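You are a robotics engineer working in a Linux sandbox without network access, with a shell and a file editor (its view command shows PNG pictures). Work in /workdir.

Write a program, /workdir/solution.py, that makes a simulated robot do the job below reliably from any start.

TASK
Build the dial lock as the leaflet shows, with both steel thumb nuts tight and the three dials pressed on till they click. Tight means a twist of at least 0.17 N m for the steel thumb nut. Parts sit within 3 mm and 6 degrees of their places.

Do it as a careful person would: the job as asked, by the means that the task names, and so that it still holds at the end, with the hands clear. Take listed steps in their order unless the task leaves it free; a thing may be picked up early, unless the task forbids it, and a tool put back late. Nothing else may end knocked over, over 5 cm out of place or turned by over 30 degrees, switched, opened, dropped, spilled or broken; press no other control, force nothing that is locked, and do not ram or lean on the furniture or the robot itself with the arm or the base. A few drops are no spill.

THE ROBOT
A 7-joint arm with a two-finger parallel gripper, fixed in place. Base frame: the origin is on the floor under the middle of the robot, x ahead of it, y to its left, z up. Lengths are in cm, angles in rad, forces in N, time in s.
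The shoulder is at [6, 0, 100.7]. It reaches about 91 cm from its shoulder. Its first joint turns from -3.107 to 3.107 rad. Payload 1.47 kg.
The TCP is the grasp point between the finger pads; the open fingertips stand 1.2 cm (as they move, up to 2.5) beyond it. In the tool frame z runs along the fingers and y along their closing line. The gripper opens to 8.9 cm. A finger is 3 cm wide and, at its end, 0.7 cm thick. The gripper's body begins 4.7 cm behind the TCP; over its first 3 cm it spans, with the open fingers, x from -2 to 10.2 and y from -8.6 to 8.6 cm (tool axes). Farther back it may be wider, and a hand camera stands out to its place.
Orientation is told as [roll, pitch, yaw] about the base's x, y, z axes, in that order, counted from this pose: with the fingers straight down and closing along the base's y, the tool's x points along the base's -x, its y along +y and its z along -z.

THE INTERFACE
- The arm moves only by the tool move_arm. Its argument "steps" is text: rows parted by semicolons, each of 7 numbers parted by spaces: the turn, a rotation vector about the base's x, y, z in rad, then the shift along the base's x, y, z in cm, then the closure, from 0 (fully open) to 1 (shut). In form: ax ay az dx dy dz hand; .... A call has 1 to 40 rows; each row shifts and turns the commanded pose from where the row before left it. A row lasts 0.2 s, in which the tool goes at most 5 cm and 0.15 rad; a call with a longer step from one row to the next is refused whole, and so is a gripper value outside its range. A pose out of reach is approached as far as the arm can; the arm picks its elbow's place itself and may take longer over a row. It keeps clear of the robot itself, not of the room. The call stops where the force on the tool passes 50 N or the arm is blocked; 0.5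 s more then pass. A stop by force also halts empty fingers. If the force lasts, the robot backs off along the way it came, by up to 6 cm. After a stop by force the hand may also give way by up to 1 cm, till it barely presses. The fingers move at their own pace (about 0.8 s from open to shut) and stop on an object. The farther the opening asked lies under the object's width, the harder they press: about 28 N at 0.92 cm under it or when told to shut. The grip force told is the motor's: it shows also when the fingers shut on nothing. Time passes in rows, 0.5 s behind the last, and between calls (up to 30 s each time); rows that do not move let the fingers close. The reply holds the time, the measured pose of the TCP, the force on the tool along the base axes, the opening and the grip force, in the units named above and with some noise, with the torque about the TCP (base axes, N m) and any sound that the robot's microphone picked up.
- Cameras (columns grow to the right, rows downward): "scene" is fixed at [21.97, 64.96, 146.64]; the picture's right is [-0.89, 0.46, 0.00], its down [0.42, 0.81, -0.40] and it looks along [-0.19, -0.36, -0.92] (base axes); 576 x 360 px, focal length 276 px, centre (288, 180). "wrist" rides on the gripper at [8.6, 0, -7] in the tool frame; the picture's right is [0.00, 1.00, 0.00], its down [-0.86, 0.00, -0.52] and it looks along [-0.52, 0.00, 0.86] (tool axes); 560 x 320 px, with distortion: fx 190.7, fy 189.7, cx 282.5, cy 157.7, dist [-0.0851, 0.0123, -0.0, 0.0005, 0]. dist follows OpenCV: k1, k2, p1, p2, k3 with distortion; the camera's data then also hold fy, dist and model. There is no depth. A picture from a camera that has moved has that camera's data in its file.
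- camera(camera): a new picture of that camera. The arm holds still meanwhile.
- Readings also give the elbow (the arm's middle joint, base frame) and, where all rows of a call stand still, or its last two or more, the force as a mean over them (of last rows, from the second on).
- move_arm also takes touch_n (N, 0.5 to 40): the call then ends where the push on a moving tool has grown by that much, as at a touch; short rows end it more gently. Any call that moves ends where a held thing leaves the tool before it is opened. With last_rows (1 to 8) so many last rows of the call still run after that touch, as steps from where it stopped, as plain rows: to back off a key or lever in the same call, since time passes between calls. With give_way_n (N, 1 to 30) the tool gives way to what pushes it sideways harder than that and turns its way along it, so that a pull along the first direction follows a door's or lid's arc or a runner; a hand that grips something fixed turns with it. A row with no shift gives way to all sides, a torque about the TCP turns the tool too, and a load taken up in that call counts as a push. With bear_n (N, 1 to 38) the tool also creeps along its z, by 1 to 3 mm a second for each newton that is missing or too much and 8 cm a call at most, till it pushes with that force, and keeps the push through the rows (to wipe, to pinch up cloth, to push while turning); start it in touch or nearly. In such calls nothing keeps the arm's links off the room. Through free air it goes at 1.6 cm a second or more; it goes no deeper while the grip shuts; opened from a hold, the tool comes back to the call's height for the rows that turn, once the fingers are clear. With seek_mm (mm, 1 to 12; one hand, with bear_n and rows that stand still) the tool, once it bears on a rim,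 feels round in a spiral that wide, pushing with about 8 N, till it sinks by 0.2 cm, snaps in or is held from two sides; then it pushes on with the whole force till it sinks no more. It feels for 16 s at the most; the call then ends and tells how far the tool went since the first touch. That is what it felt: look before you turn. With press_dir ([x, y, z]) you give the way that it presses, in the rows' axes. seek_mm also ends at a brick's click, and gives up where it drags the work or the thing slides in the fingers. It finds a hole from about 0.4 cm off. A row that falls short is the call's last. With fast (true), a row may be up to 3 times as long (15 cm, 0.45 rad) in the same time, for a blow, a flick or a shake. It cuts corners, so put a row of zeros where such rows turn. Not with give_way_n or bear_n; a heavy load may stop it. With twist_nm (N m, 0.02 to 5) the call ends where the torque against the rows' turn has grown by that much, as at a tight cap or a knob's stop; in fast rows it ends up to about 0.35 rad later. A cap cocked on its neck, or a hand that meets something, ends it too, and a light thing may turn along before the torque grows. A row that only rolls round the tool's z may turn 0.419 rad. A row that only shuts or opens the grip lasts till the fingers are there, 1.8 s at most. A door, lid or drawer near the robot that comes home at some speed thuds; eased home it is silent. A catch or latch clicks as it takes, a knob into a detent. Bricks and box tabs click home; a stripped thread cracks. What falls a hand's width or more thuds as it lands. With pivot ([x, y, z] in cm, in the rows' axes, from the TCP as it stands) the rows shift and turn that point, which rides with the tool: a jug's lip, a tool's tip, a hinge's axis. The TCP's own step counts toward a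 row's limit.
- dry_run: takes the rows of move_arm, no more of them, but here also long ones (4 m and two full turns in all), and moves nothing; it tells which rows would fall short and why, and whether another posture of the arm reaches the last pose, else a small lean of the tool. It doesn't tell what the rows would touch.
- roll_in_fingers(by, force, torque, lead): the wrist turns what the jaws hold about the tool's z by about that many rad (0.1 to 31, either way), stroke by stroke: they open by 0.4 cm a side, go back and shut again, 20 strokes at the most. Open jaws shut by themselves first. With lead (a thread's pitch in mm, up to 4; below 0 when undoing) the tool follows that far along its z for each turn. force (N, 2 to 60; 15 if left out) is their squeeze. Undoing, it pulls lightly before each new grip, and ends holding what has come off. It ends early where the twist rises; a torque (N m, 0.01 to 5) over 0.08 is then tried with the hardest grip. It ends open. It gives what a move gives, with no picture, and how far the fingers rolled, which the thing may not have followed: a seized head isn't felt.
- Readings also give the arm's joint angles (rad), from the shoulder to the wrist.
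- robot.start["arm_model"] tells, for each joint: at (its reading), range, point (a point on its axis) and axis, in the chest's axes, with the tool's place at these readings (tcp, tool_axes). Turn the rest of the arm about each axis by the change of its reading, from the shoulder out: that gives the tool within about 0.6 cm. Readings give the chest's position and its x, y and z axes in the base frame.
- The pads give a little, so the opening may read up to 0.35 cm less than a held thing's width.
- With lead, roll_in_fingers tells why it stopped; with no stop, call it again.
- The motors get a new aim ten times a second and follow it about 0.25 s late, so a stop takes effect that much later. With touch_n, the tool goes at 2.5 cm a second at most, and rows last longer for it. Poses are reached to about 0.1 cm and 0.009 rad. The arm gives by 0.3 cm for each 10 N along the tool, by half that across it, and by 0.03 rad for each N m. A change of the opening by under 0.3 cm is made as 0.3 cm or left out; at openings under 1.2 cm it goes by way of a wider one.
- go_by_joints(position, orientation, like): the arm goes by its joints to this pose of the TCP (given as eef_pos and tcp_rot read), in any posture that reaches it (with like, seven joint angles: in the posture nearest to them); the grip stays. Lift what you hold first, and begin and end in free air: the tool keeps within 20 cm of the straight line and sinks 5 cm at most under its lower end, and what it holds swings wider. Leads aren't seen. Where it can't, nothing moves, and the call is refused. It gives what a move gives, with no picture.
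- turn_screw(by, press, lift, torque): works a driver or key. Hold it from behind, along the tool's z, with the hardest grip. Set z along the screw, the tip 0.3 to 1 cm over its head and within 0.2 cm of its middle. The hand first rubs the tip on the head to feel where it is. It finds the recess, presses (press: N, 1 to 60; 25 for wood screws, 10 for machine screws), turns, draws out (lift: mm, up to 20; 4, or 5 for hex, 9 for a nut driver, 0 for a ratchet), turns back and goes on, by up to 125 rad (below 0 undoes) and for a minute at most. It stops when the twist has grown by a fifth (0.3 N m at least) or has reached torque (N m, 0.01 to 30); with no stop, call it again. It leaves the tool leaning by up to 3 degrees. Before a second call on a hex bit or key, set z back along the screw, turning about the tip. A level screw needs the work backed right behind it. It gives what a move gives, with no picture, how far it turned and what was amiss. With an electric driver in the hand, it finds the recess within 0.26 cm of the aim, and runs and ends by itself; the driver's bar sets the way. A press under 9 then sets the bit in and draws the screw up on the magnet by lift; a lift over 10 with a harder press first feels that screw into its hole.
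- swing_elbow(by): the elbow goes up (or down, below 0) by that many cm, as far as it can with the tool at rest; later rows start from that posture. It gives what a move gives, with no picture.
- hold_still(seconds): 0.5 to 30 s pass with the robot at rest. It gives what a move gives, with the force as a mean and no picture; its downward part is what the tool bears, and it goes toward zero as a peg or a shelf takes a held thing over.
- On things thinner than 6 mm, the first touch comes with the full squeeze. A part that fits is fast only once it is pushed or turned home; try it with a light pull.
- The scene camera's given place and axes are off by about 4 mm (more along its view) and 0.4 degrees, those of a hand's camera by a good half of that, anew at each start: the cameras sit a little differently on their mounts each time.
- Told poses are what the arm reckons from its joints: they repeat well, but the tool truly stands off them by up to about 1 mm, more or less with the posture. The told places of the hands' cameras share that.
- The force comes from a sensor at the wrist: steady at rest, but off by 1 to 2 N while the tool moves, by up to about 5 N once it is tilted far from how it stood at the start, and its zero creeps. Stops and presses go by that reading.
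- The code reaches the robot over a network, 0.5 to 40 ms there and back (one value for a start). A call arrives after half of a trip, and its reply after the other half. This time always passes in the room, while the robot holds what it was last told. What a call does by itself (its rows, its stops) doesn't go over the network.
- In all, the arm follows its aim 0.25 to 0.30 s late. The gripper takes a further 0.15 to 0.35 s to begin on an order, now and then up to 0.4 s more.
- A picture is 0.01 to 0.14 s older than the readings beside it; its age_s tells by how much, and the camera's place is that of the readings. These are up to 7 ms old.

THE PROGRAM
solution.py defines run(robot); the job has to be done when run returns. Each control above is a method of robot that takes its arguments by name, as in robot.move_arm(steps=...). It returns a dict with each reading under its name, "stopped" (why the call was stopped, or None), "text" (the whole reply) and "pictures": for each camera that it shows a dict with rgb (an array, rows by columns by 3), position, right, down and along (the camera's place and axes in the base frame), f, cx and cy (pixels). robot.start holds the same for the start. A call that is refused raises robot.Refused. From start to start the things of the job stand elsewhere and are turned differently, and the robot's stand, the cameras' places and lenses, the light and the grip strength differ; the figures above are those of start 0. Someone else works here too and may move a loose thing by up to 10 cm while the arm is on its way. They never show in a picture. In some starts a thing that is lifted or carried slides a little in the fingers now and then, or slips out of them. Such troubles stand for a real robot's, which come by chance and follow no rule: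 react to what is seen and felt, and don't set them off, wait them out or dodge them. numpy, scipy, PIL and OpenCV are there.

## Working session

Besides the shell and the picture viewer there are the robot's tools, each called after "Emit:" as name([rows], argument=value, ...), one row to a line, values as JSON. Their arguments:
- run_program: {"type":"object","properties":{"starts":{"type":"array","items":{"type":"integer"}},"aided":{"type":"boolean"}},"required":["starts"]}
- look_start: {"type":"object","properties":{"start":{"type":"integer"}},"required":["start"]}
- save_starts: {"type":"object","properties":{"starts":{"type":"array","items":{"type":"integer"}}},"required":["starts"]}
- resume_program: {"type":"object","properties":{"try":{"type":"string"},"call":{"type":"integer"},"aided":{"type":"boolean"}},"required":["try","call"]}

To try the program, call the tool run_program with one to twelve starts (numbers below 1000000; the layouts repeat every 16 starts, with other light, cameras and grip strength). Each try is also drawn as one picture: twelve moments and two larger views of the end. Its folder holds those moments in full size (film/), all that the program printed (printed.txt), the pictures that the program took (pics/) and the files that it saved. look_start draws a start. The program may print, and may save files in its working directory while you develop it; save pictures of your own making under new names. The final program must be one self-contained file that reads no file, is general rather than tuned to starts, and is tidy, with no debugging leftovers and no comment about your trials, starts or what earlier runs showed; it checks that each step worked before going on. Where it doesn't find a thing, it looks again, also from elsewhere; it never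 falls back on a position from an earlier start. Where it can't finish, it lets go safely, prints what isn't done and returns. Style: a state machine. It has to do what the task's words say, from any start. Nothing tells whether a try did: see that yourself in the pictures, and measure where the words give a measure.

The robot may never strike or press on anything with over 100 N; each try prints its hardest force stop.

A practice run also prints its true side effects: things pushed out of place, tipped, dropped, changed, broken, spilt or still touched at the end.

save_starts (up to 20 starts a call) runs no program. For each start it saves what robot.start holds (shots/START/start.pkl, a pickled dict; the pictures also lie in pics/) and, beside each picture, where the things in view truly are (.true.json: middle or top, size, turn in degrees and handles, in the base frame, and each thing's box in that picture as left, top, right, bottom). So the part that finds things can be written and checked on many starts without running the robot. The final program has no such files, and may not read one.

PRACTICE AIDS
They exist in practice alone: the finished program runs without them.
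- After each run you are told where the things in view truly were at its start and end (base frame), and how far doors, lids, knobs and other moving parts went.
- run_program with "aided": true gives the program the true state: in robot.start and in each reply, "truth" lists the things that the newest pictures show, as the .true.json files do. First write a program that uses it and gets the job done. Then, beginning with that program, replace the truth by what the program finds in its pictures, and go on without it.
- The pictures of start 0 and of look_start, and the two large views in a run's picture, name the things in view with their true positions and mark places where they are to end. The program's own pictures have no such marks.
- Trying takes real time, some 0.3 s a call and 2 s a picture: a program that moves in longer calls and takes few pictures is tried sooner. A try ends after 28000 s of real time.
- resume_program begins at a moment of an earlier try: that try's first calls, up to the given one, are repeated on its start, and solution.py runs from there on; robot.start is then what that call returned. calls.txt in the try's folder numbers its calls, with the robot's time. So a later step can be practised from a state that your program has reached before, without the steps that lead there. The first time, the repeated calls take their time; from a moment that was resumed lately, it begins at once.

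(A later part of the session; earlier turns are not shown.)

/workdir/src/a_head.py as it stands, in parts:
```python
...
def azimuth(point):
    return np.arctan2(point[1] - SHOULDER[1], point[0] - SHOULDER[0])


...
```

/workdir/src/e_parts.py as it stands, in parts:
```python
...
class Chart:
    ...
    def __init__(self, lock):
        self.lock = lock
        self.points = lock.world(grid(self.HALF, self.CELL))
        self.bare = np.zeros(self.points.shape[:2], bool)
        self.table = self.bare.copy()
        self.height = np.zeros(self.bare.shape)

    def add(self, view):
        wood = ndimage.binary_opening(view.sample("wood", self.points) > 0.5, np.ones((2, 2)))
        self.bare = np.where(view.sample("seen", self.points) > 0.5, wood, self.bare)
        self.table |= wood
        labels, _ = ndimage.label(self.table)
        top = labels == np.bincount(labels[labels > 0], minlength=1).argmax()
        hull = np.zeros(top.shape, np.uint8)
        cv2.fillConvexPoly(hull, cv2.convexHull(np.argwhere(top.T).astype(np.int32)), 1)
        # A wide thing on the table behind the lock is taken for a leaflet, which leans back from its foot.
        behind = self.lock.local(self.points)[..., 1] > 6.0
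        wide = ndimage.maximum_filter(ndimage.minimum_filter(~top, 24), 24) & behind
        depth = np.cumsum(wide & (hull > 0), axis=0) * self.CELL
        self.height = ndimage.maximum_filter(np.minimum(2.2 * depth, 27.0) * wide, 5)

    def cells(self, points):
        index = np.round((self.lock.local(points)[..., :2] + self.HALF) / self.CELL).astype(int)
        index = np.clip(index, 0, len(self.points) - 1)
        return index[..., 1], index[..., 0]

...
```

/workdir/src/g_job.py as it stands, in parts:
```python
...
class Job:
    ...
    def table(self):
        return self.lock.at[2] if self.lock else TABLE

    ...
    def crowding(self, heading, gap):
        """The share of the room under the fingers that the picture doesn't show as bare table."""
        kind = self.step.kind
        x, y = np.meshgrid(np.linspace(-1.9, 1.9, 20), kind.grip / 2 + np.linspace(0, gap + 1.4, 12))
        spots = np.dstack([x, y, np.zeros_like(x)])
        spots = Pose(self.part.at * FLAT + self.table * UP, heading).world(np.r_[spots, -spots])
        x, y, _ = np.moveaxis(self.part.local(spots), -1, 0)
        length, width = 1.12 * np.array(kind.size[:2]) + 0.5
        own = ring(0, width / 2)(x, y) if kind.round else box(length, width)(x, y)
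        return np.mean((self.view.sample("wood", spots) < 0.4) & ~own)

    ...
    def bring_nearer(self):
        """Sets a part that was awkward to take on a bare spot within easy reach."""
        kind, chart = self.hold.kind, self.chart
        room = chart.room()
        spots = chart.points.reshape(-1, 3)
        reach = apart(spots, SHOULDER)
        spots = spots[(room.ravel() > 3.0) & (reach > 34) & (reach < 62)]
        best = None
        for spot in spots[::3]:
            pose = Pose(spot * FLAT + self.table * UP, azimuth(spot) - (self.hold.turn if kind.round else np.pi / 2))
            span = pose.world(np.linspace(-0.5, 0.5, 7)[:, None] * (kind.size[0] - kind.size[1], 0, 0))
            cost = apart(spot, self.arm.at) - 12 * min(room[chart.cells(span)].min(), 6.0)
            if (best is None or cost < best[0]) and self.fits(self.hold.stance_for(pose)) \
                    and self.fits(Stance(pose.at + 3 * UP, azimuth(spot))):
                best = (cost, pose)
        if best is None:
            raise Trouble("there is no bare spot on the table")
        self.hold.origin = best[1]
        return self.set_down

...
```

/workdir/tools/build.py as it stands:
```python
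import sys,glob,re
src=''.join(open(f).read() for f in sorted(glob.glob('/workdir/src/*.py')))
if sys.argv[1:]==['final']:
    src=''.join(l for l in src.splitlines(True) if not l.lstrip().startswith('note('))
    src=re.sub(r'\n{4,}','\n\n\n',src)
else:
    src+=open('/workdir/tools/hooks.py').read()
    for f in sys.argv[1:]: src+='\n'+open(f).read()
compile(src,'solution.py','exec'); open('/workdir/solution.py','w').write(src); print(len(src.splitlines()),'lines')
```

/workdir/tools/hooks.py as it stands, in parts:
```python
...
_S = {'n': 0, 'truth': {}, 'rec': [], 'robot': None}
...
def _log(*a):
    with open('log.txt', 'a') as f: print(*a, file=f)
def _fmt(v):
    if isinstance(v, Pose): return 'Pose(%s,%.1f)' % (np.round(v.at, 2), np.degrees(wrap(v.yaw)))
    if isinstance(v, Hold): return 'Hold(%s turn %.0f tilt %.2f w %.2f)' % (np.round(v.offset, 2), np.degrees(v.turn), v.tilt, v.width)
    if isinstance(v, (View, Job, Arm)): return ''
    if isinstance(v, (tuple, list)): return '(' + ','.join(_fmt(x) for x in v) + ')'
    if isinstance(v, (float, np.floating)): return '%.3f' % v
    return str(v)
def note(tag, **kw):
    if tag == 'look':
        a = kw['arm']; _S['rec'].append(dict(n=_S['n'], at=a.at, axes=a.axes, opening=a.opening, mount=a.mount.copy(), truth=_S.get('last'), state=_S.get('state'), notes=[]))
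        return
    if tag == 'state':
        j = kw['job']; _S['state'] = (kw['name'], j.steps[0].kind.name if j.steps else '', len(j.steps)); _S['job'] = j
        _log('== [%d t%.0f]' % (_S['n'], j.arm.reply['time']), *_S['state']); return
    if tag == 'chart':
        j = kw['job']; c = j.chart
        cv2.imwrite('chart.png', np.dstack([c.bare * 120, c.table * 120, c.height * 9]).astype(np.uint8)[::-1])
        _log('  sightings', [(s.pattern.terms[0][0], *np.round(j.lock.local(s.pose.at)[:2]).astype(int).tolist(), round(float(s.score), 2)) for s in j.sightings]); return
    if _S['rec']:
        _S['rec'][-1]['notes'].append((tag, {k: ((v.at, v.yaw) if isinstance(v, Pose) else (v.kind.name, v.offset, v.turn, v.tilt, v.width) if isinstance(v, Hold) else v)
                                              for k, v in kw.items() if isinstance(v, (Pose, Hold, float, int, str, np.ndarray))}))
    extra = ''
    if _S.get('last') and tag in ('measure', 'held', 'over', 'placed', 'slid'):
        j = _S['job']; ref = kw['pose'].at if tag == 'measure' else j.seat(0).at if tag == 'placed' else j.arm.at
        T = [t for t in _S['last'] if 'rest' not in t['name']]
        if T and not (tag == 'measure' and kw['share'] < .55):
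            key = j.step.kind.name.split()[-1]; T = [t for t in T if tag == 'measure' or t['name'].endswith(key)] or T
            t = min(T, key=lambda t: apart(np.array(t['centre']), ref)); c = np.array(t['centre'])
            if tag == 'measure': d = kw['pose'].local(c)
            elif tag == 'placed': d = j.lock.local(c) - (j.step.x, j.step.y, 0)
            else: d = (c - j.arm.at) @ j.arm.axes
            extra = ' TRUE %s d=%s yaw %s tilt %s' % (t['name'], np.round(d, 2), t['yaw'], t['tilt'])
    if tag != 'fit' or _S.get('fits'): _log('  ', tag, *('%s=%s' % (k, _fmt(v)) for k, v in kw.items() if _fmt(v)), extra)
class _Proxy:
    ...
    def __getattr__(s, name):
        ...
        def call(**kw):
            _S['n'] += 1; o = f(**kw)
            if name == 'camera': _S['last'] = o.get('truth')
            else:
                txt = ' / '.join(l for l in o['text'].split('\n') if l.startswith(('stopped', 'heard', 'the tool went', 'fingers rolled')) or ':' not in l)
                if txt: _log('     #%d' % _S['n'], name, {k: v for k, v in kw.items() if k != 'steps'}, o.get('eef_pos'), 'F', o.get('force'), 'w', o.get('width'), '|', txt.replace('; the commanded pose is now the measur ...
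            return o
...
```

```bash
cd /workdir && cut -c1-230 runs/014_start14/log.txt; wc -l src/*
```

```text
== [0 t0] unfold red code wheel 10
== [2 t5] find_case red code wheel 10
   case score=0.390 pose=Pose([50.12  0.86 74.  ],90.0) 
   case score=0.709 pose=Pose([50.2  0.6 74. ],90.0) 
  sightings [('red', 2, -7, 0.82), ('yellow', 23, -18, 0.79), ('grey', 22, 2, 0.99), ('grey', 22, -5, 0.98), ('grey', -21, 7, 0.96), ('grey', 8, -9, 0.82), ('grey', 9, 7, 0.94), ('grey', -32, -8, 0.3), ('blue', 1, 7, 0.79), ('dark
== [12 t28] measure_case red code wheel 10
   lock pose=Pose([49.99  0.51 74.07],-89.9) share=0.955 mount=[-0.062  0.044  0.274 -0.003 -0.002  0.   ] views=6 
== [24 t51] begin_step red code wheel 10
== [24 t51] find_part red code wheel 10
   measure kind=red code wheel pose=Pose([43.21 -1.19 74.07],0.0) share=0.960  TRUE red code wheel d=[-0.01 -0.01  1.23] yaw 64.0 tilt 0
== [26 t57] pick red code wheel 10
   plan best=(0.914,Hold([0.  0.  3.9] turn 310 tilt 0.00 w 0.00),0.600,True) 
   hover moved=[ 0.005 -0.008  0.   ] share=0.740 turn=0.000 
   held hold=Hold([-0.01  0.    3.86] turn 310 tilt 0.00 w 1.60)  TRUE red code wheel d=[-0.02  0.02  2.63] yaw 64.0 tilt 0
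== [33 t64] bring red code wheel 10
   over hold=Hold([-0.01  0.    3.86] turn 310 tilt 0.00 w 1.60)  TRUE red code wheel d=[-0.03 -0.05  2.67] yaw -90.0 tilt 0
== [38 t74] insert red code wheel 10
     #39 move_arm {'touch_n': 4.0} [50.69, 6.01, 80.14] F [0.2, -0.3, 0.5] w 1.6 | stopped in row 30: touch; the commanded pose now lies on the row's line, as far along as the tool got
   down left=0.010 k=0 
== [39 t81] let_go red code wheel 10
== [40 t82] check red code wheel 10
   placed  TRUE red code wheel d=[0.01 0.02 3.43] yaw -90.0 tilt 0
== [42 t88] begin_step white code wheel 9
== [42 t88] find_part white code wheel 9
   measure kind=white code wheel pose=Pose([ 52.37 -21.45  74.07],0.0) share=0.000 
   measure kind=steel thumb nut pose=Pose([ 52.43 -21.54  74.07],0.0) share=0.000 
   measure kind=dial pose=Pose([ 52.33 -21.41  74.07],0.0) share=0.957  TRUE number dial d=[-0.03 -0.09  0.73] yaw -150.0 tilt 0
== [44 t91] find_part white code wheel 9
   measure kind=white code wheel pose=Pose([32.95  6.43 74.07],0.0) share=0.000 
   measure kind=steel thumb nut pose=Pose([32.83  6.5  74.07],0.0) share=0.000 
   measure kind=dial pose=Pose([32.83  6.49 74.07],0.0) share=0.978  TRUE number dial d=[ 0.07 -0.09  0.73] yaw -46.0 tilt 0
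== [46 t94] find_part white code wheel 9
   measure kind=white code wheel pose=Pose([ 44.82 -21.61  74.07],0.0) share=0.000 
   measure kind=steel thumb nut pose=Pose([ 44.78 -21.57  74.07],0.0) share=0.000 
   measure kind=dial pose=Pose([ 44.77 -21.56  74.07],0.0) share=0.978  TRUE number dial d=[ 0.03 -0.04  0.73] yaw -49.0 tilt 0
== [48 t97] find_part white code wheel 9
   measure kind=white code wheel pose=Pose([57.14 21.1  74.07],0.0) share=0.960  TRUE white code wheel d=[-0.04  0.    1.23] yaw 74.0 tilt 0
== [50 t100] pick white code wheel 9
   plan best=(0.249,Hold([0.  0.  3.9] turn 90 tilt 0.00 w 0.00),0.600,True) 
   hover moved=[-0.02   0.017  0.   ] share=0.800 turn=0.000 
   held hold=Hold([ 0.04 -0.    3.86] turn 90 tilt 0.00 w 1.60)  TRUE white code wheel d=[-0.02  0.    2.63] yaw 74.0 tilt 0
== [60 t115] bring white code wheel 9
   over hold=Hold([ 0.04 -0.    3.86] turn 90 tilt 0.00 w 1.60)  TRUE white code wheel d=[ 0.02 -0.01  2.65] yaw -90.0 tilt 0
== [67 t128] insert white code wheel 9
     #68 move_arm {'touch_n': 4.0} [50.69, 0.49, 80.12] F [-0.5, 0.1, 0.5] w 1.6 | stopped in row 31: touch; the commanded pose now lies on the row's line, as far along as the tool got
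   down left=-0.010 k=0 
== [68 t134] let_go white code wheel 9
== [69 t136] check white code wheel 9
   placed  TRUE white code wheel d=[0.01 0.01 3.43] yaw -90.0 tilt 0
== [71 t137] begin_step blue code wheel 8
== [71 t137] find_part blue code wheel 8
   measure kind=blue code wheel pose=Pose([57.28 -0.2  74.07],0.0) share=0.940  TRUE blue code wheel d=[0.02 0.   1.23] yaw 11.0 tilt 0
== [73 t139] pick blue code wheel 8
   plan best=(0.170,Hold([0.  0.  3.9] turn 80 tilt 0.00 w 0.00),0.600,True) 
   hover moved=[0.004 0.044 0.   ] share=0.620 turn=0.000 
   held hold=Hold([-0.02  0.    3.87] turn 80 tilt 0.00 w 1.56)  TRUE blue code wheel d=[-0.02  0.03  2.64] yaw 11.0 tilt 0
== [83 t152] bring blue code wheel 8
   over hold=Hold([-0.02  0.    3.87] turn 80 tilt 0.00 w 1.56)  TRUE blue code wheel d=[ 0.   -0.02  2.64] yaw -91.0 tilt 0
== [89 t162] insert blue code wheel 8
     #90 move_arm {'touch_n': 4.0} [50.72, -4.99, 80.15] F [0.1, 0.8, 0.5] w 1.56 | stopped in row 31: touch; the commanded pose now lies on the row's line, as far along as the tool got
   down left=0.010 k=0 
== [90 t169] let_go blue code wheel 8
== [91 t170] check blue code wheel 8
   placed  TRUE blue code wheel d=[0.01 0.   3.43] yaw -91.0 tilt 0
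== [93 t171] begin_step locking bar 7
== [93 t171] find_part locking bar 7
   measure kind=locking bar pose=Pose([ 32.3  -22.87  74.07],31.9) share=0.800  TRUE locking bar d=[0.01 0.2  1.53] yaw 32.0 tilt 0
   way shown=(0.831,0.006) 
== [95 t174] pick locking bar 7
   plan best=(1.504,Hold([0.   0.   3.93] turn 285 tilt 0.00 w 0.00),0.600,False) 
   hover moved=[ 0.    -0.152  0.   ] share=0.700 turn=0.013 
   held hold=Hold([-0.02 -0.    3.87] turn 285 tilt 0.00 w 0.87)  TRUE locking bar d=[-0.27 -0.05  2.34] yaw 32.0 tilt 0
== [105 t189] bring_nearer locking bar 7
  110 src/a_head.py
   85 src/b_view.py
   67 src/c_search.py
  114 src/d_fit.py
  138 src/e_parts.py
  101 src/f_arm.py
  421 src/g_job.py
 1036 total
```

View /workdir/runs/014_start14/chart.png

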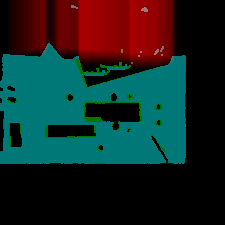

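```bash
cd /workdir && python3 - <<'E'
s=open('src/e_parts.py').read()
s=s.replace("""        self.table = self.bare.copy()
""","""        self.wood = self.bare.copy()        # bare in any picture
        self.table = self.bare.copy()
""")
s=s.replace("""        self.table |= wood
        labels, _ = ndimage.label(self.table)""","""        self.wood |= wood
        labels, _ = ndimage.label(self.wood)""")
s=s.replace("""        # A wide thing""","""        self.table = ndimage.binary_erosion(hull, iterations=2)
        # A wide thing""").replace("wide & (hull > 0)","wide & self.table")
open('src/e_parts.py','w').write(s)
s=open('src/g_job.py').read()
s=s.replace("azimuth(spot) - (self.hold.turn if kind.round else np.pi / 2))","azimuth(spot) - self.hold.turn)")
s=s.replace("""< 0.4) & ~own)""","""< 0.4) & self.chart.table[self.chart.cells(spots)] & ~own)""")
open('src/g_job.py','w').write(s)
s=open('tools/hooks.py').read()
s=s.replace("np.dstack([c.bare * 120, c.table * 120, c.height * 9]).astype(np.uint8)[::-1])","cv2.resize(np.dstack([c.bare * 200, c.table * 90, (c.height>0)*60+c.height * 7]).astype(np.uint8)[::-1],None,fx=2,fy=2,interpolation=0))")
s=s.replace("'; the commanded pose is now the measured one', '')","'; the commanded pose is now the measured one', '').replace(\"; the commanded pose now lies on the row's line, as far along as the tool got\", ' (line)')")
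s=s.replace("    if tag != 'fit' or _S.get('fits')","    if tag == 'measure' and kw['share'] < .4: return\n    if tag != 'fit' or _S.get('fits')")
s=s.replace("_log('== [%d t%.0f]' % (_S['n'], j.arm.reply['time']), *_S['state']); return","\n        if kw['name'] not in ('begin_step','let_go','check','bring'): _log('== [%d t%.0f]' % (_S['n'], j.arm.reply['time']), *_S['state'])\n        return")
s=s.replace("def _fmt(v):\n","def _fmt(v):\n    if isinstance(v, Pose) and 0: pass\n")
open('tools/hooks.py','w').write(s)
E
python3 tools/build.py
```

```text
1100 lines
```

Emit:
run_program(starts=[14,4], aided=true)

```text
start 14: the program ran to its end; ended at 382 s after 220 calls; force stops 0; side effects: none; picture: runs/015_start14/film.png
truly, at the start (base frame, cm): red code wheel middle [43.2, -1.2, 75.3], turned 64.0 degrees; white code wheel middle [57.1, 21.1, 75.3], turned 74.0 degrees; blue code wheel middle [57.3, -0.2, 75.3], turned 11.0 degrees; locking bar middle [32.2, -22.7, 75.6], turned 32.0 degrees; black lock cover middle [40.9, 20.3, 75.7], turned -90.0 degrees; number dial middle [44.8, -21.6, 74.8], turned -49.0 degrees; number dial middle [32.9, 6.4, 74.8], turned -46.0 degrees; number dial middle [52.3, -21.5, 74.8], turned -150.0 degrees; steel thumb nut middle [41.4, -7.4, 74.7], turned 38.0 degrees; steel thumb nut middle [57.4, -7.8, 74.7], turned 170.0 degrees; leaflet middle [77.0, -4.5, 87.3], turned -74.0 degrees
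truly, at the end (base frame, cm): red code wheel middle [50.7, 6.0, 77.5], turned -90.0 degrees; white code wheel middle [50.7, 0.5, 77.5], turned -88.0 degrees; blue code wheel middle [50.7, -5.0, 77.5], turned -87.0 degrees; locking bar middle [61.1, -24.7, 75.6], turned 50.0 degrees; black lock cover middle [40.9, 20.3, 75.7], turned -90.0 degrees; number dial middle [44.8, -21.6, 74.8], turned -49.0 degrees; number dial middle [32.9, 6.4, 74.8], turned -46.0 degrees; number dial middle [52.3, -21.5, 74.8], turned -150.0 degrees; steel thumb nut middle [41.4, -7.4, 74.7], turned 38.0 degrees; steel thumb nut middle [57.4, -7.8, 74.7], turned 170.0 degrees; leaflet middle [77.0, -4.5, 87.3], turned -74.0 degrees
Stopped: the locking bar could not be put in place
Not done: locking bar at X = +0.0 cm
Not done: cover at X = +0.0 cm
Not done: steel thumb nut at X = -10.4 cm
Not done: steel thumb nut at X = +10.4 cm
Not done: dial at X = -5.5 cm
Not done: dial at X = +0.0 cm
Not done: dial at X = +5.5 cm

start 4: the program ran to its end; ended at 262 s after 167 calls; force stops 0; side effects: none; picture: runs/015_start4/film.png
truly, at the start (base frame, cm): red code wheel middle [52.4, 50.8, 75.3], turned -30.0 degrees; white code wheel middle [46.7, 55.2, 75.3], turned -6.0 degrees; blue code wheel middle [46.5, 28.5, 75.3], turned -46.0 degrees; locking bar middle [50.2, 15.5, 75.6], turned 131.0 degrees; black lock cover middle [30.1, 45.2, 75.7], turned -44.0 degrees; number dial middle [43.2, 34.6, 74.8], turned -128.0 degrees; number dial middle [65.1, 23.4, 74.8], turned -18.0 degrees; number dial middle [80.7, 38.7, 74.8], turned -15.0 degrees; steel thumb nut middle [62.7, 29.9, 74.7], turned 45.0 degrees; steel thumb nut middle [68.0, 31.5,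 74.7], turned -7.0 degrees
truly, at the end (base frame, cm): red code wheel middle [45.8, 47.2, 77.5], turned -45.0 degrees; white code wheel middle [49.7, 43.3, 77.5], turned -47.0 degrees; blue code wheel middle [53.6, 39.4, 77.5], turned -45.0 degrees; locking bar middle [57.8, 17.6, 75.6], turned 126.0 degrees; black lock cover middle [30.1, 45.2, 75.7], turned -44.0 degrees; number dial middle [43.2, 34.6, 74.8], turned -128.0 degrees; number dial middle [65.1, 23.4, 74.8], turned -18.0 degrees; number dial middle [80.7, 38.7, 74.8], turned -15.0 degrees; steel thumb nut middle [62.7, 29.9, 74.7], turned 45.0 degrees; steel thumb nut middle [68.0, 31.5, 74.7], turned -7.0 degrees; cover rest middle [30.1, 45.2, 74.7], turned -44.0 degrees
Stopped: the locking bar could not be put in place
Not done: locking bar at X = +0.0 cm
Not done: cover at X = +0.0 cm
Not done: steel thumb nut at X = -10.4 cm
Not done: steel thumb nut at X = +10.4 cm
Not done: dial at X = -5.5 cm
Not done: dial at X = +0.0 cm
Not done: dial at X = +5.5 cm
```

```bash
cd /workdir && grep -A22 -m1 "find_part locking" runs/015_start14/log.txt | cut -c1-200;  grep -A22 -m1 "find_part locking" runs/015_start4/log.txt | cut -c1-200; grep "lock pose" runs/015_*/log.txt
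```

```text
== [88 t170] find_part locking bar 7
   measure kind=locking bar pose=Pose([ 32.31 -22.88  74.01],32.0) share=0.750  TRUE locking bar d=[0.   0.21 1.59] yaw 32.0 tilt 0
   way shown=(0.904,0.001) 
== [90 t173] pick locking bar 7
   plan best=(1.503,Hold([0.   0.   3.93] turn 285 tilt 0.00 w 0.00),0.600,False) 
   hover moved=[-0.    -0.109  0.   ] share=0.667 turn=0.017 
   held hold=Hold([0.05 0.   3.98] turn 285 tilt 0.00 w 0.87)  TRUE locking bar d=[-0.15 -0.04  2.39] yaw 32.0 tilt 0
== [100 t187] bring_nearer locking bar 7
== [100 t187] set_down locking bar 7
     #102 move_arm {'touch_n': 3.0} [61.17, -24.92, 77.97] F [0.4, 0.1, 0.5] w 0.87 | stopped in row 19: touch (line)
== [103 t195] find_part locking bar 7
   measure kind=locking bar pose=Pose([ 61.2  -24.89  74.01],50.4) share=0.800  TRUE locking bar d=[-0.06  0.21  1.59] yaw 50.0 tilt 0
   way shown=(0.796,0.016) 
== [105 t198] pick locking bar 7
   plan best=(1.501,Hold([0.   0.   3.93] turn 285 tilt 0.00 w 0.00),0.600,False) 
   hover moved=[-0.    -0.196  0.   ] share=0.775 turn=0.010 
   held hold=Hold([ 0.03 -0.    3.83] turn 285 tilt 0.00 w 0.87)  TRUE locking bar d=[-0.19 -0.02  2.24] yaw 50.0 tilt 0
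== [113 t209] bring_nearer locking bar 7
== [113 t209] set_down locking bar 7
     #115 move_arm {'touch_n': 3.0} [61.21, -24.87, 77.85] F [0.8, 0.3, 0.2] w 0.87 | stopped in row 16: touch (line)
== [116 t216] find_part locking bar 7
   measure kind=locking bar pose=Pose([ 61.24 -24.87  74.01],50.4) share=0.850  TRUE locking bar d=[-0.04  0.16  1.59] yaw 50.0 tilt 0
   way shown=(0.792,0.000) 
== [94 t158] find_part locking bar 7
   measure kind=locking bar pose=Pose([50.36 15.66 73.99],130.6) share=0.838  TRUE locking bar d=[-0.02  0.23  1.61] yaw 131.0 tilt 0
   way shown=(0.881,0.009) 
== [96 t160] pick locking bar 7
   plan best=(1.502,Hold([0.   0.   3.93] turn 250 tilt 0.00 w 0.00),0.600,False) 
   hover moved=[ 0.    -0.199  0.   ] share=0.000 turn=0.009 
== [101 t168] find_part locking bar 7
   measure kind=locking bar pose=Pose([50.38 15.67 73.99],130.8) share=0.925  TRUE locking bar d=[-0.01  0.24  1.61] yaw 131.0 tilt 0
   way shown=(0.916,0.007) 
== [103 t170] pick locking bar 7
   plan best=(1.502,Hold([0.   0.   3.93] turn 250 tilt 0.00 w 0.00),0.600,False) 
   hover moved=[ 0.   -0.18  0.  ] share=0.883 turn=0.008 
   held hold=Hold([0.04 0.   3.94] turn 250 tilt 0.00 w 0.89)  TRUE locking bar d=[-0.18  0.13  2.33] yaw 131.0 tilt 0
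== [113 t185] bring_nearer locking bar 7
== [113 t185] set_down locking bar 7
     #115 move_arm {'touch_n': 3.0} [57.95, 17.74, 77.96] F [0.1, -0.2, 0.4] w 0.89 | stopped in row 18: touch (line)
== [116 t192] find_part locking bar 7
   measure kind=locking bar pose=Pose([57.99 17.73 73.99],126.0) share=0.925  TRUE locking bar d=[0.01 0.23 1.61] yaw 126.0 tilt 0
   way shown=(0.876,0.000) 
== [118 t194] pick locking bar 7
   plan best=(1.504,Hold([0.   0.   3.93] turn 255 tilt 0.00 w 0.00),0.600,False) 
   hover moved=[ 0.    -0.179  0.   ] share=0.000 turn=0.001 
== [125 t204] find_part locking bar 7
runs/015_start14/log.txt:   lock pose=Pose([49.99  0.51 74.01],-89.9) share=0.957 mount=[-0.069  0.015  0.321 -0.003 -0.002  0.001] views=6 
runs/015_start4/log.txt:   lock pose=Pose([49.13 42.79 73.99],-45.0) share=0.935 mount=[-0.155  0.075  0.331 -0.002  0.     0.001] views=6 
```

View /workdir/runs/015_start4/chart.png

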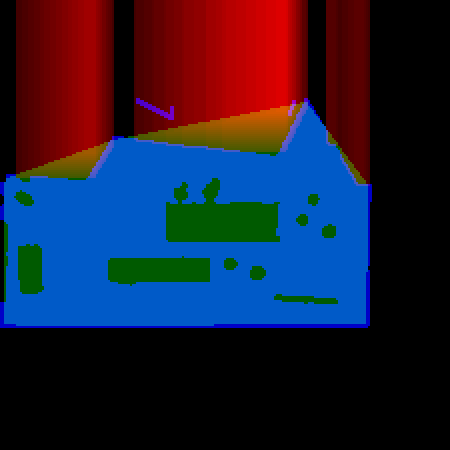

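```bash
cd /workdir && wc -l src/*.py && cat src/a_head.py src/e_parts.py
```

```text
  110 src/a_head.py
   85 src/b_view.py
   67 src/c_search.py
  114 src/d_fit.py
  140 src/e_parts.py
  101 src/f_arm.py
  421 src/g_job.py
 1038 total
"""Builds the dial lock: three code wheels, locking bar, cover, two thumb nuts, three dials.

Lengths are in cm, angles in rad. The lock's frame has X to the right as seen from the
robot, Y away from it and Z up from the table top. A part's frame lies in its underside.
"""
from dataclasses import dataclass, replace

import cv2
import numpy as np
from scipy import ndimage, optimize
from scipy.spatial.transform import Rotation

UP = np.array([0.0, 0.0, 1.0])
FLAT = np.array([1.0, 1.0, 0.0])
TABLE = 74.0                      # nominal height of the table top; measured with the case


def wrap(angle):
    return (angle + np.pi) % (2 * np.pi) - np.pi


def ramp(value, low, high):
    return np.clip((value - low) / (high - low), 0.0, 1.0)


def along(angle):
    return np.stack([np.cos(angle), np.sin(angle), np.zeros_like(angle)], axis=-1)


def about_z(angle):
    return Rotation.from_euler("z", angle).as_matrix()


def apart(first, second):
    """The distance of two points as seen from above."""
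    return np.linalg.norm((first - second) * FLAT, axis=-1)


def grid(half, cell):
    """Points of a square in the plane z = 0, rows along y."""
    line = np.arange(-round(half / cell), round(half / cell) + 1) * cell
    x, y = np.meshgrid(line, line)
    return np.dstack([x, y, np.zeros_like(x)])


def corners(xs, ys, zs):
    return np.array([(x, y, z) for x in xs for y in ys for z in zs], float)


@dataclass
class Pose:
    """A place and a turn about the vertical."""
    at: np.ndarray
    yaw: float = 0.0

    def world(self, points):
        return self.at + np.asarray(points, float) @ about_z(self.yaw).T

    def local(self, points):
        return (np.asarray(points, float) - self.at) @ about_z(self.yaw)


# ---------------------------------------------------------------- the hand

SHOULDER = np.array([6.0, 0.0, 100.7])
CAMERA = np.array([8.6, 0.0, -7.0])     # in the tool frame
NADIR_TILT = 0.54                       # at this tilt the camera looks straight down
FULL_OPENING = 8.9


def fingertip(opening):
    """How far the fingertips stand beyond the TCP."""
    return np.sqrt(5.5 ** 2 - ((opening - 1.85) / 2) ** 2) - 3.0


def azimuth(point):
    return np.arctan2(point[1] - SHOULDER[1], point[0] - SHOULDER[0])


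@dataclass
class Stance:
    """A pose of the tool. The camera's side faces the heading; a tilt swings the tips that way."""
    at: np.ndarray
    heading: float
    tilt: float = 0.0

    @classmethod
    def with_point(cls, tool_point, place, heading, tilt=0.0):
        """The stance that brings a point of the tool to a place."""
        return cls(place - cls(place, heading, tilt).axes @ tool_point, heading, tilt)

    @property
    def axes(self):
        return Rotation.from_euler("yz", [-self.tilt, self.heading]).as_matrix() * (1, -1, -1)

    @property
    def swing(self):
        """How far the last joint is turned from its middle."""
        return wrap(self.heading - azimuth(self.at))

    def shifted(self, by):
        return replace(self, at=self.at + by)

    def reachable(self):
        flange = self.at - 24.7 * self.axes[:, 2]
        inward = (SHOULDER - flange) @ self.axes * FLAT
        wrist = flange + 7.6 * self.axes @ inward / np.linalg.norm(inward)
        return (abs(self.swing) < 2.65 and apart(flange, SHOULDER) > 18
                and 15 < np.linalg.norm(wrist - SHOULDER) < 64.2)


# ---------------------------------------------------------------- the kit, as the leaflet shows it

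@dataclass(eq=False)
class Kind:
    """A sort of part: how it looks and how it is held."""
    name: str
    pattern: Pattern
    edges: list
    size: tuple                 # length, width, height
    grip: float                 # width between the pads
    tips: float                 # height of the fingertips over its underside
    headings: tuple = ()        # the tool's headings in the part's frame; any if empty
    rests: tuple = (0.0,)       # heights over the table at which it may lie

    @property
    def round(self):
        return not self.headings


def wheel(name, pattern, rim_colour, rim_step, bore_colour):
    edges = [circle(1.7, 0.8, rim_colour, rim_step), circle(0.31, 2.6, bore_colour, 0.2)]
    return Kind(name + " code wheel", pattern, edges, (3.4, 3.4, 2.6), 1.55, 1.4)


RED = wheel("red", RED_DISC, "redness", -0.2, "redness")
WHITE = wheel("white", GREY_DISC, "blueness", -0.15, "light")
BLUE = wheel("blue", BLUE_DISC, "warmth", 0.2, "blueness")
BAR = Kind("locking bar", BRASS_ROD, sides(15.0, 1.0, 0.9, "brass", -0.1), (15.0, 1.8, 3.2), 0.87, 1.45,
           headings=(np.pi / 2, -np.pi / 2))
COVER = Kind("cover", DARK_PLATE, sides(24.0, 5.8, 0.6, "warmth", 0.05), (24.0, 5.8, 0.6), 5.8, -0.25,
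             headings=(0.0, np.pi), rests=(1.4, 0.0))
NUT = Kind("steel thumb nut", GREY_DISC,
           [circle(1.22, 1.4, "warmth", 0.05), circle(0.31, 1.4, "blueness", 0.1)], (2.45, 2.45, 1.4), 2.4, 0.35)
DIAL = Kind("dial", GREY_DISC, [circle(1.53, 1.65, "warmth", 0.05)], (3.2, 3.2, 1.7), 3.15, 0.6)
WHEELS = (RED, WHITE, BLUE)
KINDS = WHEELS + (NUT, DIAL, BAR, COVER)


@dataclass(eq=False)
class Step:
    """A part's place in the lock's frame. The heights are those of its underside."""
    kind: Kind
    x: float
    y: float
    entry: float                # above this it touches nothing
    rest: float                 # it slides down to here
    home: float                 # and ends here


AXLES = (-5.5, 0.0, 5.5)
STEPS = ([Step(kind, x, 0.7, 5.9, 2.2, 2.2) for kind, x in zip(WHEELS, AXLES)]
         + [Step(BAR, 0.0, -2.03, 4.0, 2.2, 2.2), Step(COVER, 0.0, 0.0, 6.2, 3.7, 3.5)]
         + [Step(NUT, x, 0.0, 5.4, 4.72, 4.1) for x in (-10.4, 10.4)]
         + [Step(DIAL, x, 0.7, 5.9, 4.96, 4.85) for x in AXLES])


def notch_yaw(view, pose, kind):
    """The turn of a code wheel; its notch lies along its own y."""
    rim = kind.edges[0]
    angles = np.radians(np.arange(0, 360, 2))
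    outside = view.sample(rim.colour, pose.at + 1.53 * along(angles) + rim.points[0] * UP) / rim.step
    return angles[ndimage.gaussian_filter1d(outside, 3, mode="wrap").argmax()] - np.pi / 2


def right_way_round(view, pose, colour, marks):
    """The pose, or its half turn, that has the marks of that colour at these points."""
    spots = np.array(marks)[:, None] + grid(0.1, 0.05).reshape(-1, 3)
    turns = [pose, Pose(pose.at, pose.yaw + np.pi)]
    shown = [view.sample(colour, turn.world(spots)).mean() for turn in turns]
    note('way', shown=shown)
    return turns[int(np.argmax(shown))] if abs(shown[0] - shown[1]) > 0.25 else None


def measure(view, kind, guess, table):
    """The pose of a part that stands upright near the guess, or None if it is not that part."""
    spans = (0.6, 0.3, 0.15) if kind.round else (0.9, 0.45, 0.2, 0.15)
    pose, share = max((fit(view, Pose(guess.at * FLAT + (table + rest) * UP, guess.yaw), kind.edges, spans,
                           turning=not kind.round) for rest in kind.rests), key=lambda result: result[1])
    note('measure', kind=kind.name, pose=pose, share=share)
    if share < 0.55:
        return None
    if kind in WHEELS:
        return Pose(pose.at, notch_yaw(view, pose, kind))
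    if kind is BAR:
        return right_way_round(view, pose, "yellow", [(x, 0.72, 0.85) for x in (-5.5, 5.5)])
    if kind is COVER:
        return right_way_round(view, pose, "red", [(x, 2.65, 0.6) for x in AXLES])
    if kind is DIAL:
        face = view.sample("light", pose.world(grid(0.7, 0.1) + 1.7 * UP))
        return pose if face.min() > 0.65 * np.median(face) else None
    return pose


class Chart:
    """What the pictures show of the table round the lock: where it is bare, and where it is built up."""
    HALF, CELL = 56.0, 0.5

    def __init__(self, lock):
        self.lock = lock
        self.points = lock.world(grid(self.HALF, self.CELL))
        self.bare = np.zeros(self.points.shape[:2], bool)
        self.wood = self.bare.copy()        # bare in any picture
        self.table = self.bare.copy()
        self.height = np.zeros(self.bare.shape)

    def add(self, view):
        wood = ndimage.binary_opening(view.sample("wood", self.points) > 0.5, np.ones((2, 2)))
        self.bare = np.where(view.sample("seen", self.points) > 0.5, wood, self.bare)
        self.wood |= wood
        labels, _ = ndimage.label(self.wood)
        top = labels == np.bincount(labels[labels > 0], minlength=1).argmax()
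        hull = np.zeros(top.shape, np.uint8)
        cv2.fillConvexPoly(hull, cv2.convexHull(np.argwhere(top.T).astype(np.int32)), 1)
        self.table = ndimage.binary_erosion(hull, iterations=2)
        # A wide thing on the table behind the lock is taken for a leaflet, which leans back from its foot.
        behind = self.lock.local(self.points)[..., 1] > 6.0
        wide = ndimage.maximum_filter(ndimage.minimum_filter(~top, 24), 24) & behind
        depth = np.cumsum(wide & self.table, axis=0) * self.CELL
        self.height = ndimage.maximum_filter(np.minimum(2.2 * depth, 27.0) * wide, 5)

    def cells(self, points):
        index = np.round((self.lock.local(points)[..., :2] + self.HALF) / self.CELL).astype(int)
        index = np.clip(index, 0, len(self.points) - 1)
        return index[..., 1], index[..., 0]

    def clears(self, stance, opening):
        """Whether the hand keeps off the leaflets in this stance."""
        hand = np.r_[corners((-1.5, 1.5), (-opening / 2 - 1, opening / 2 + 1), [2.5]),
                     corners((-2.0, 2.0), (-8.6, 0.0, 8.6), [-4.7]),
                     corners((6.0, 10.2), (-4.5, 0.0, 4.5), (-4.7, -9.0)),
                     corners([-4.5], (-5.0, 5.0), (-8.0, -16.0))]
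        points = stance.at + hand @ stance.axes.T
        height = self.height[self.cells(points)]
        return bool(np.all((height == 0) | (points[:, 2] - self.lock.at[2] > height)))

    def room(self):
        """For each cell, the distance to the nearest thing or edge of the table."""
        return ndimage.distance_transform_edt(self.bare) * self.CELL
```

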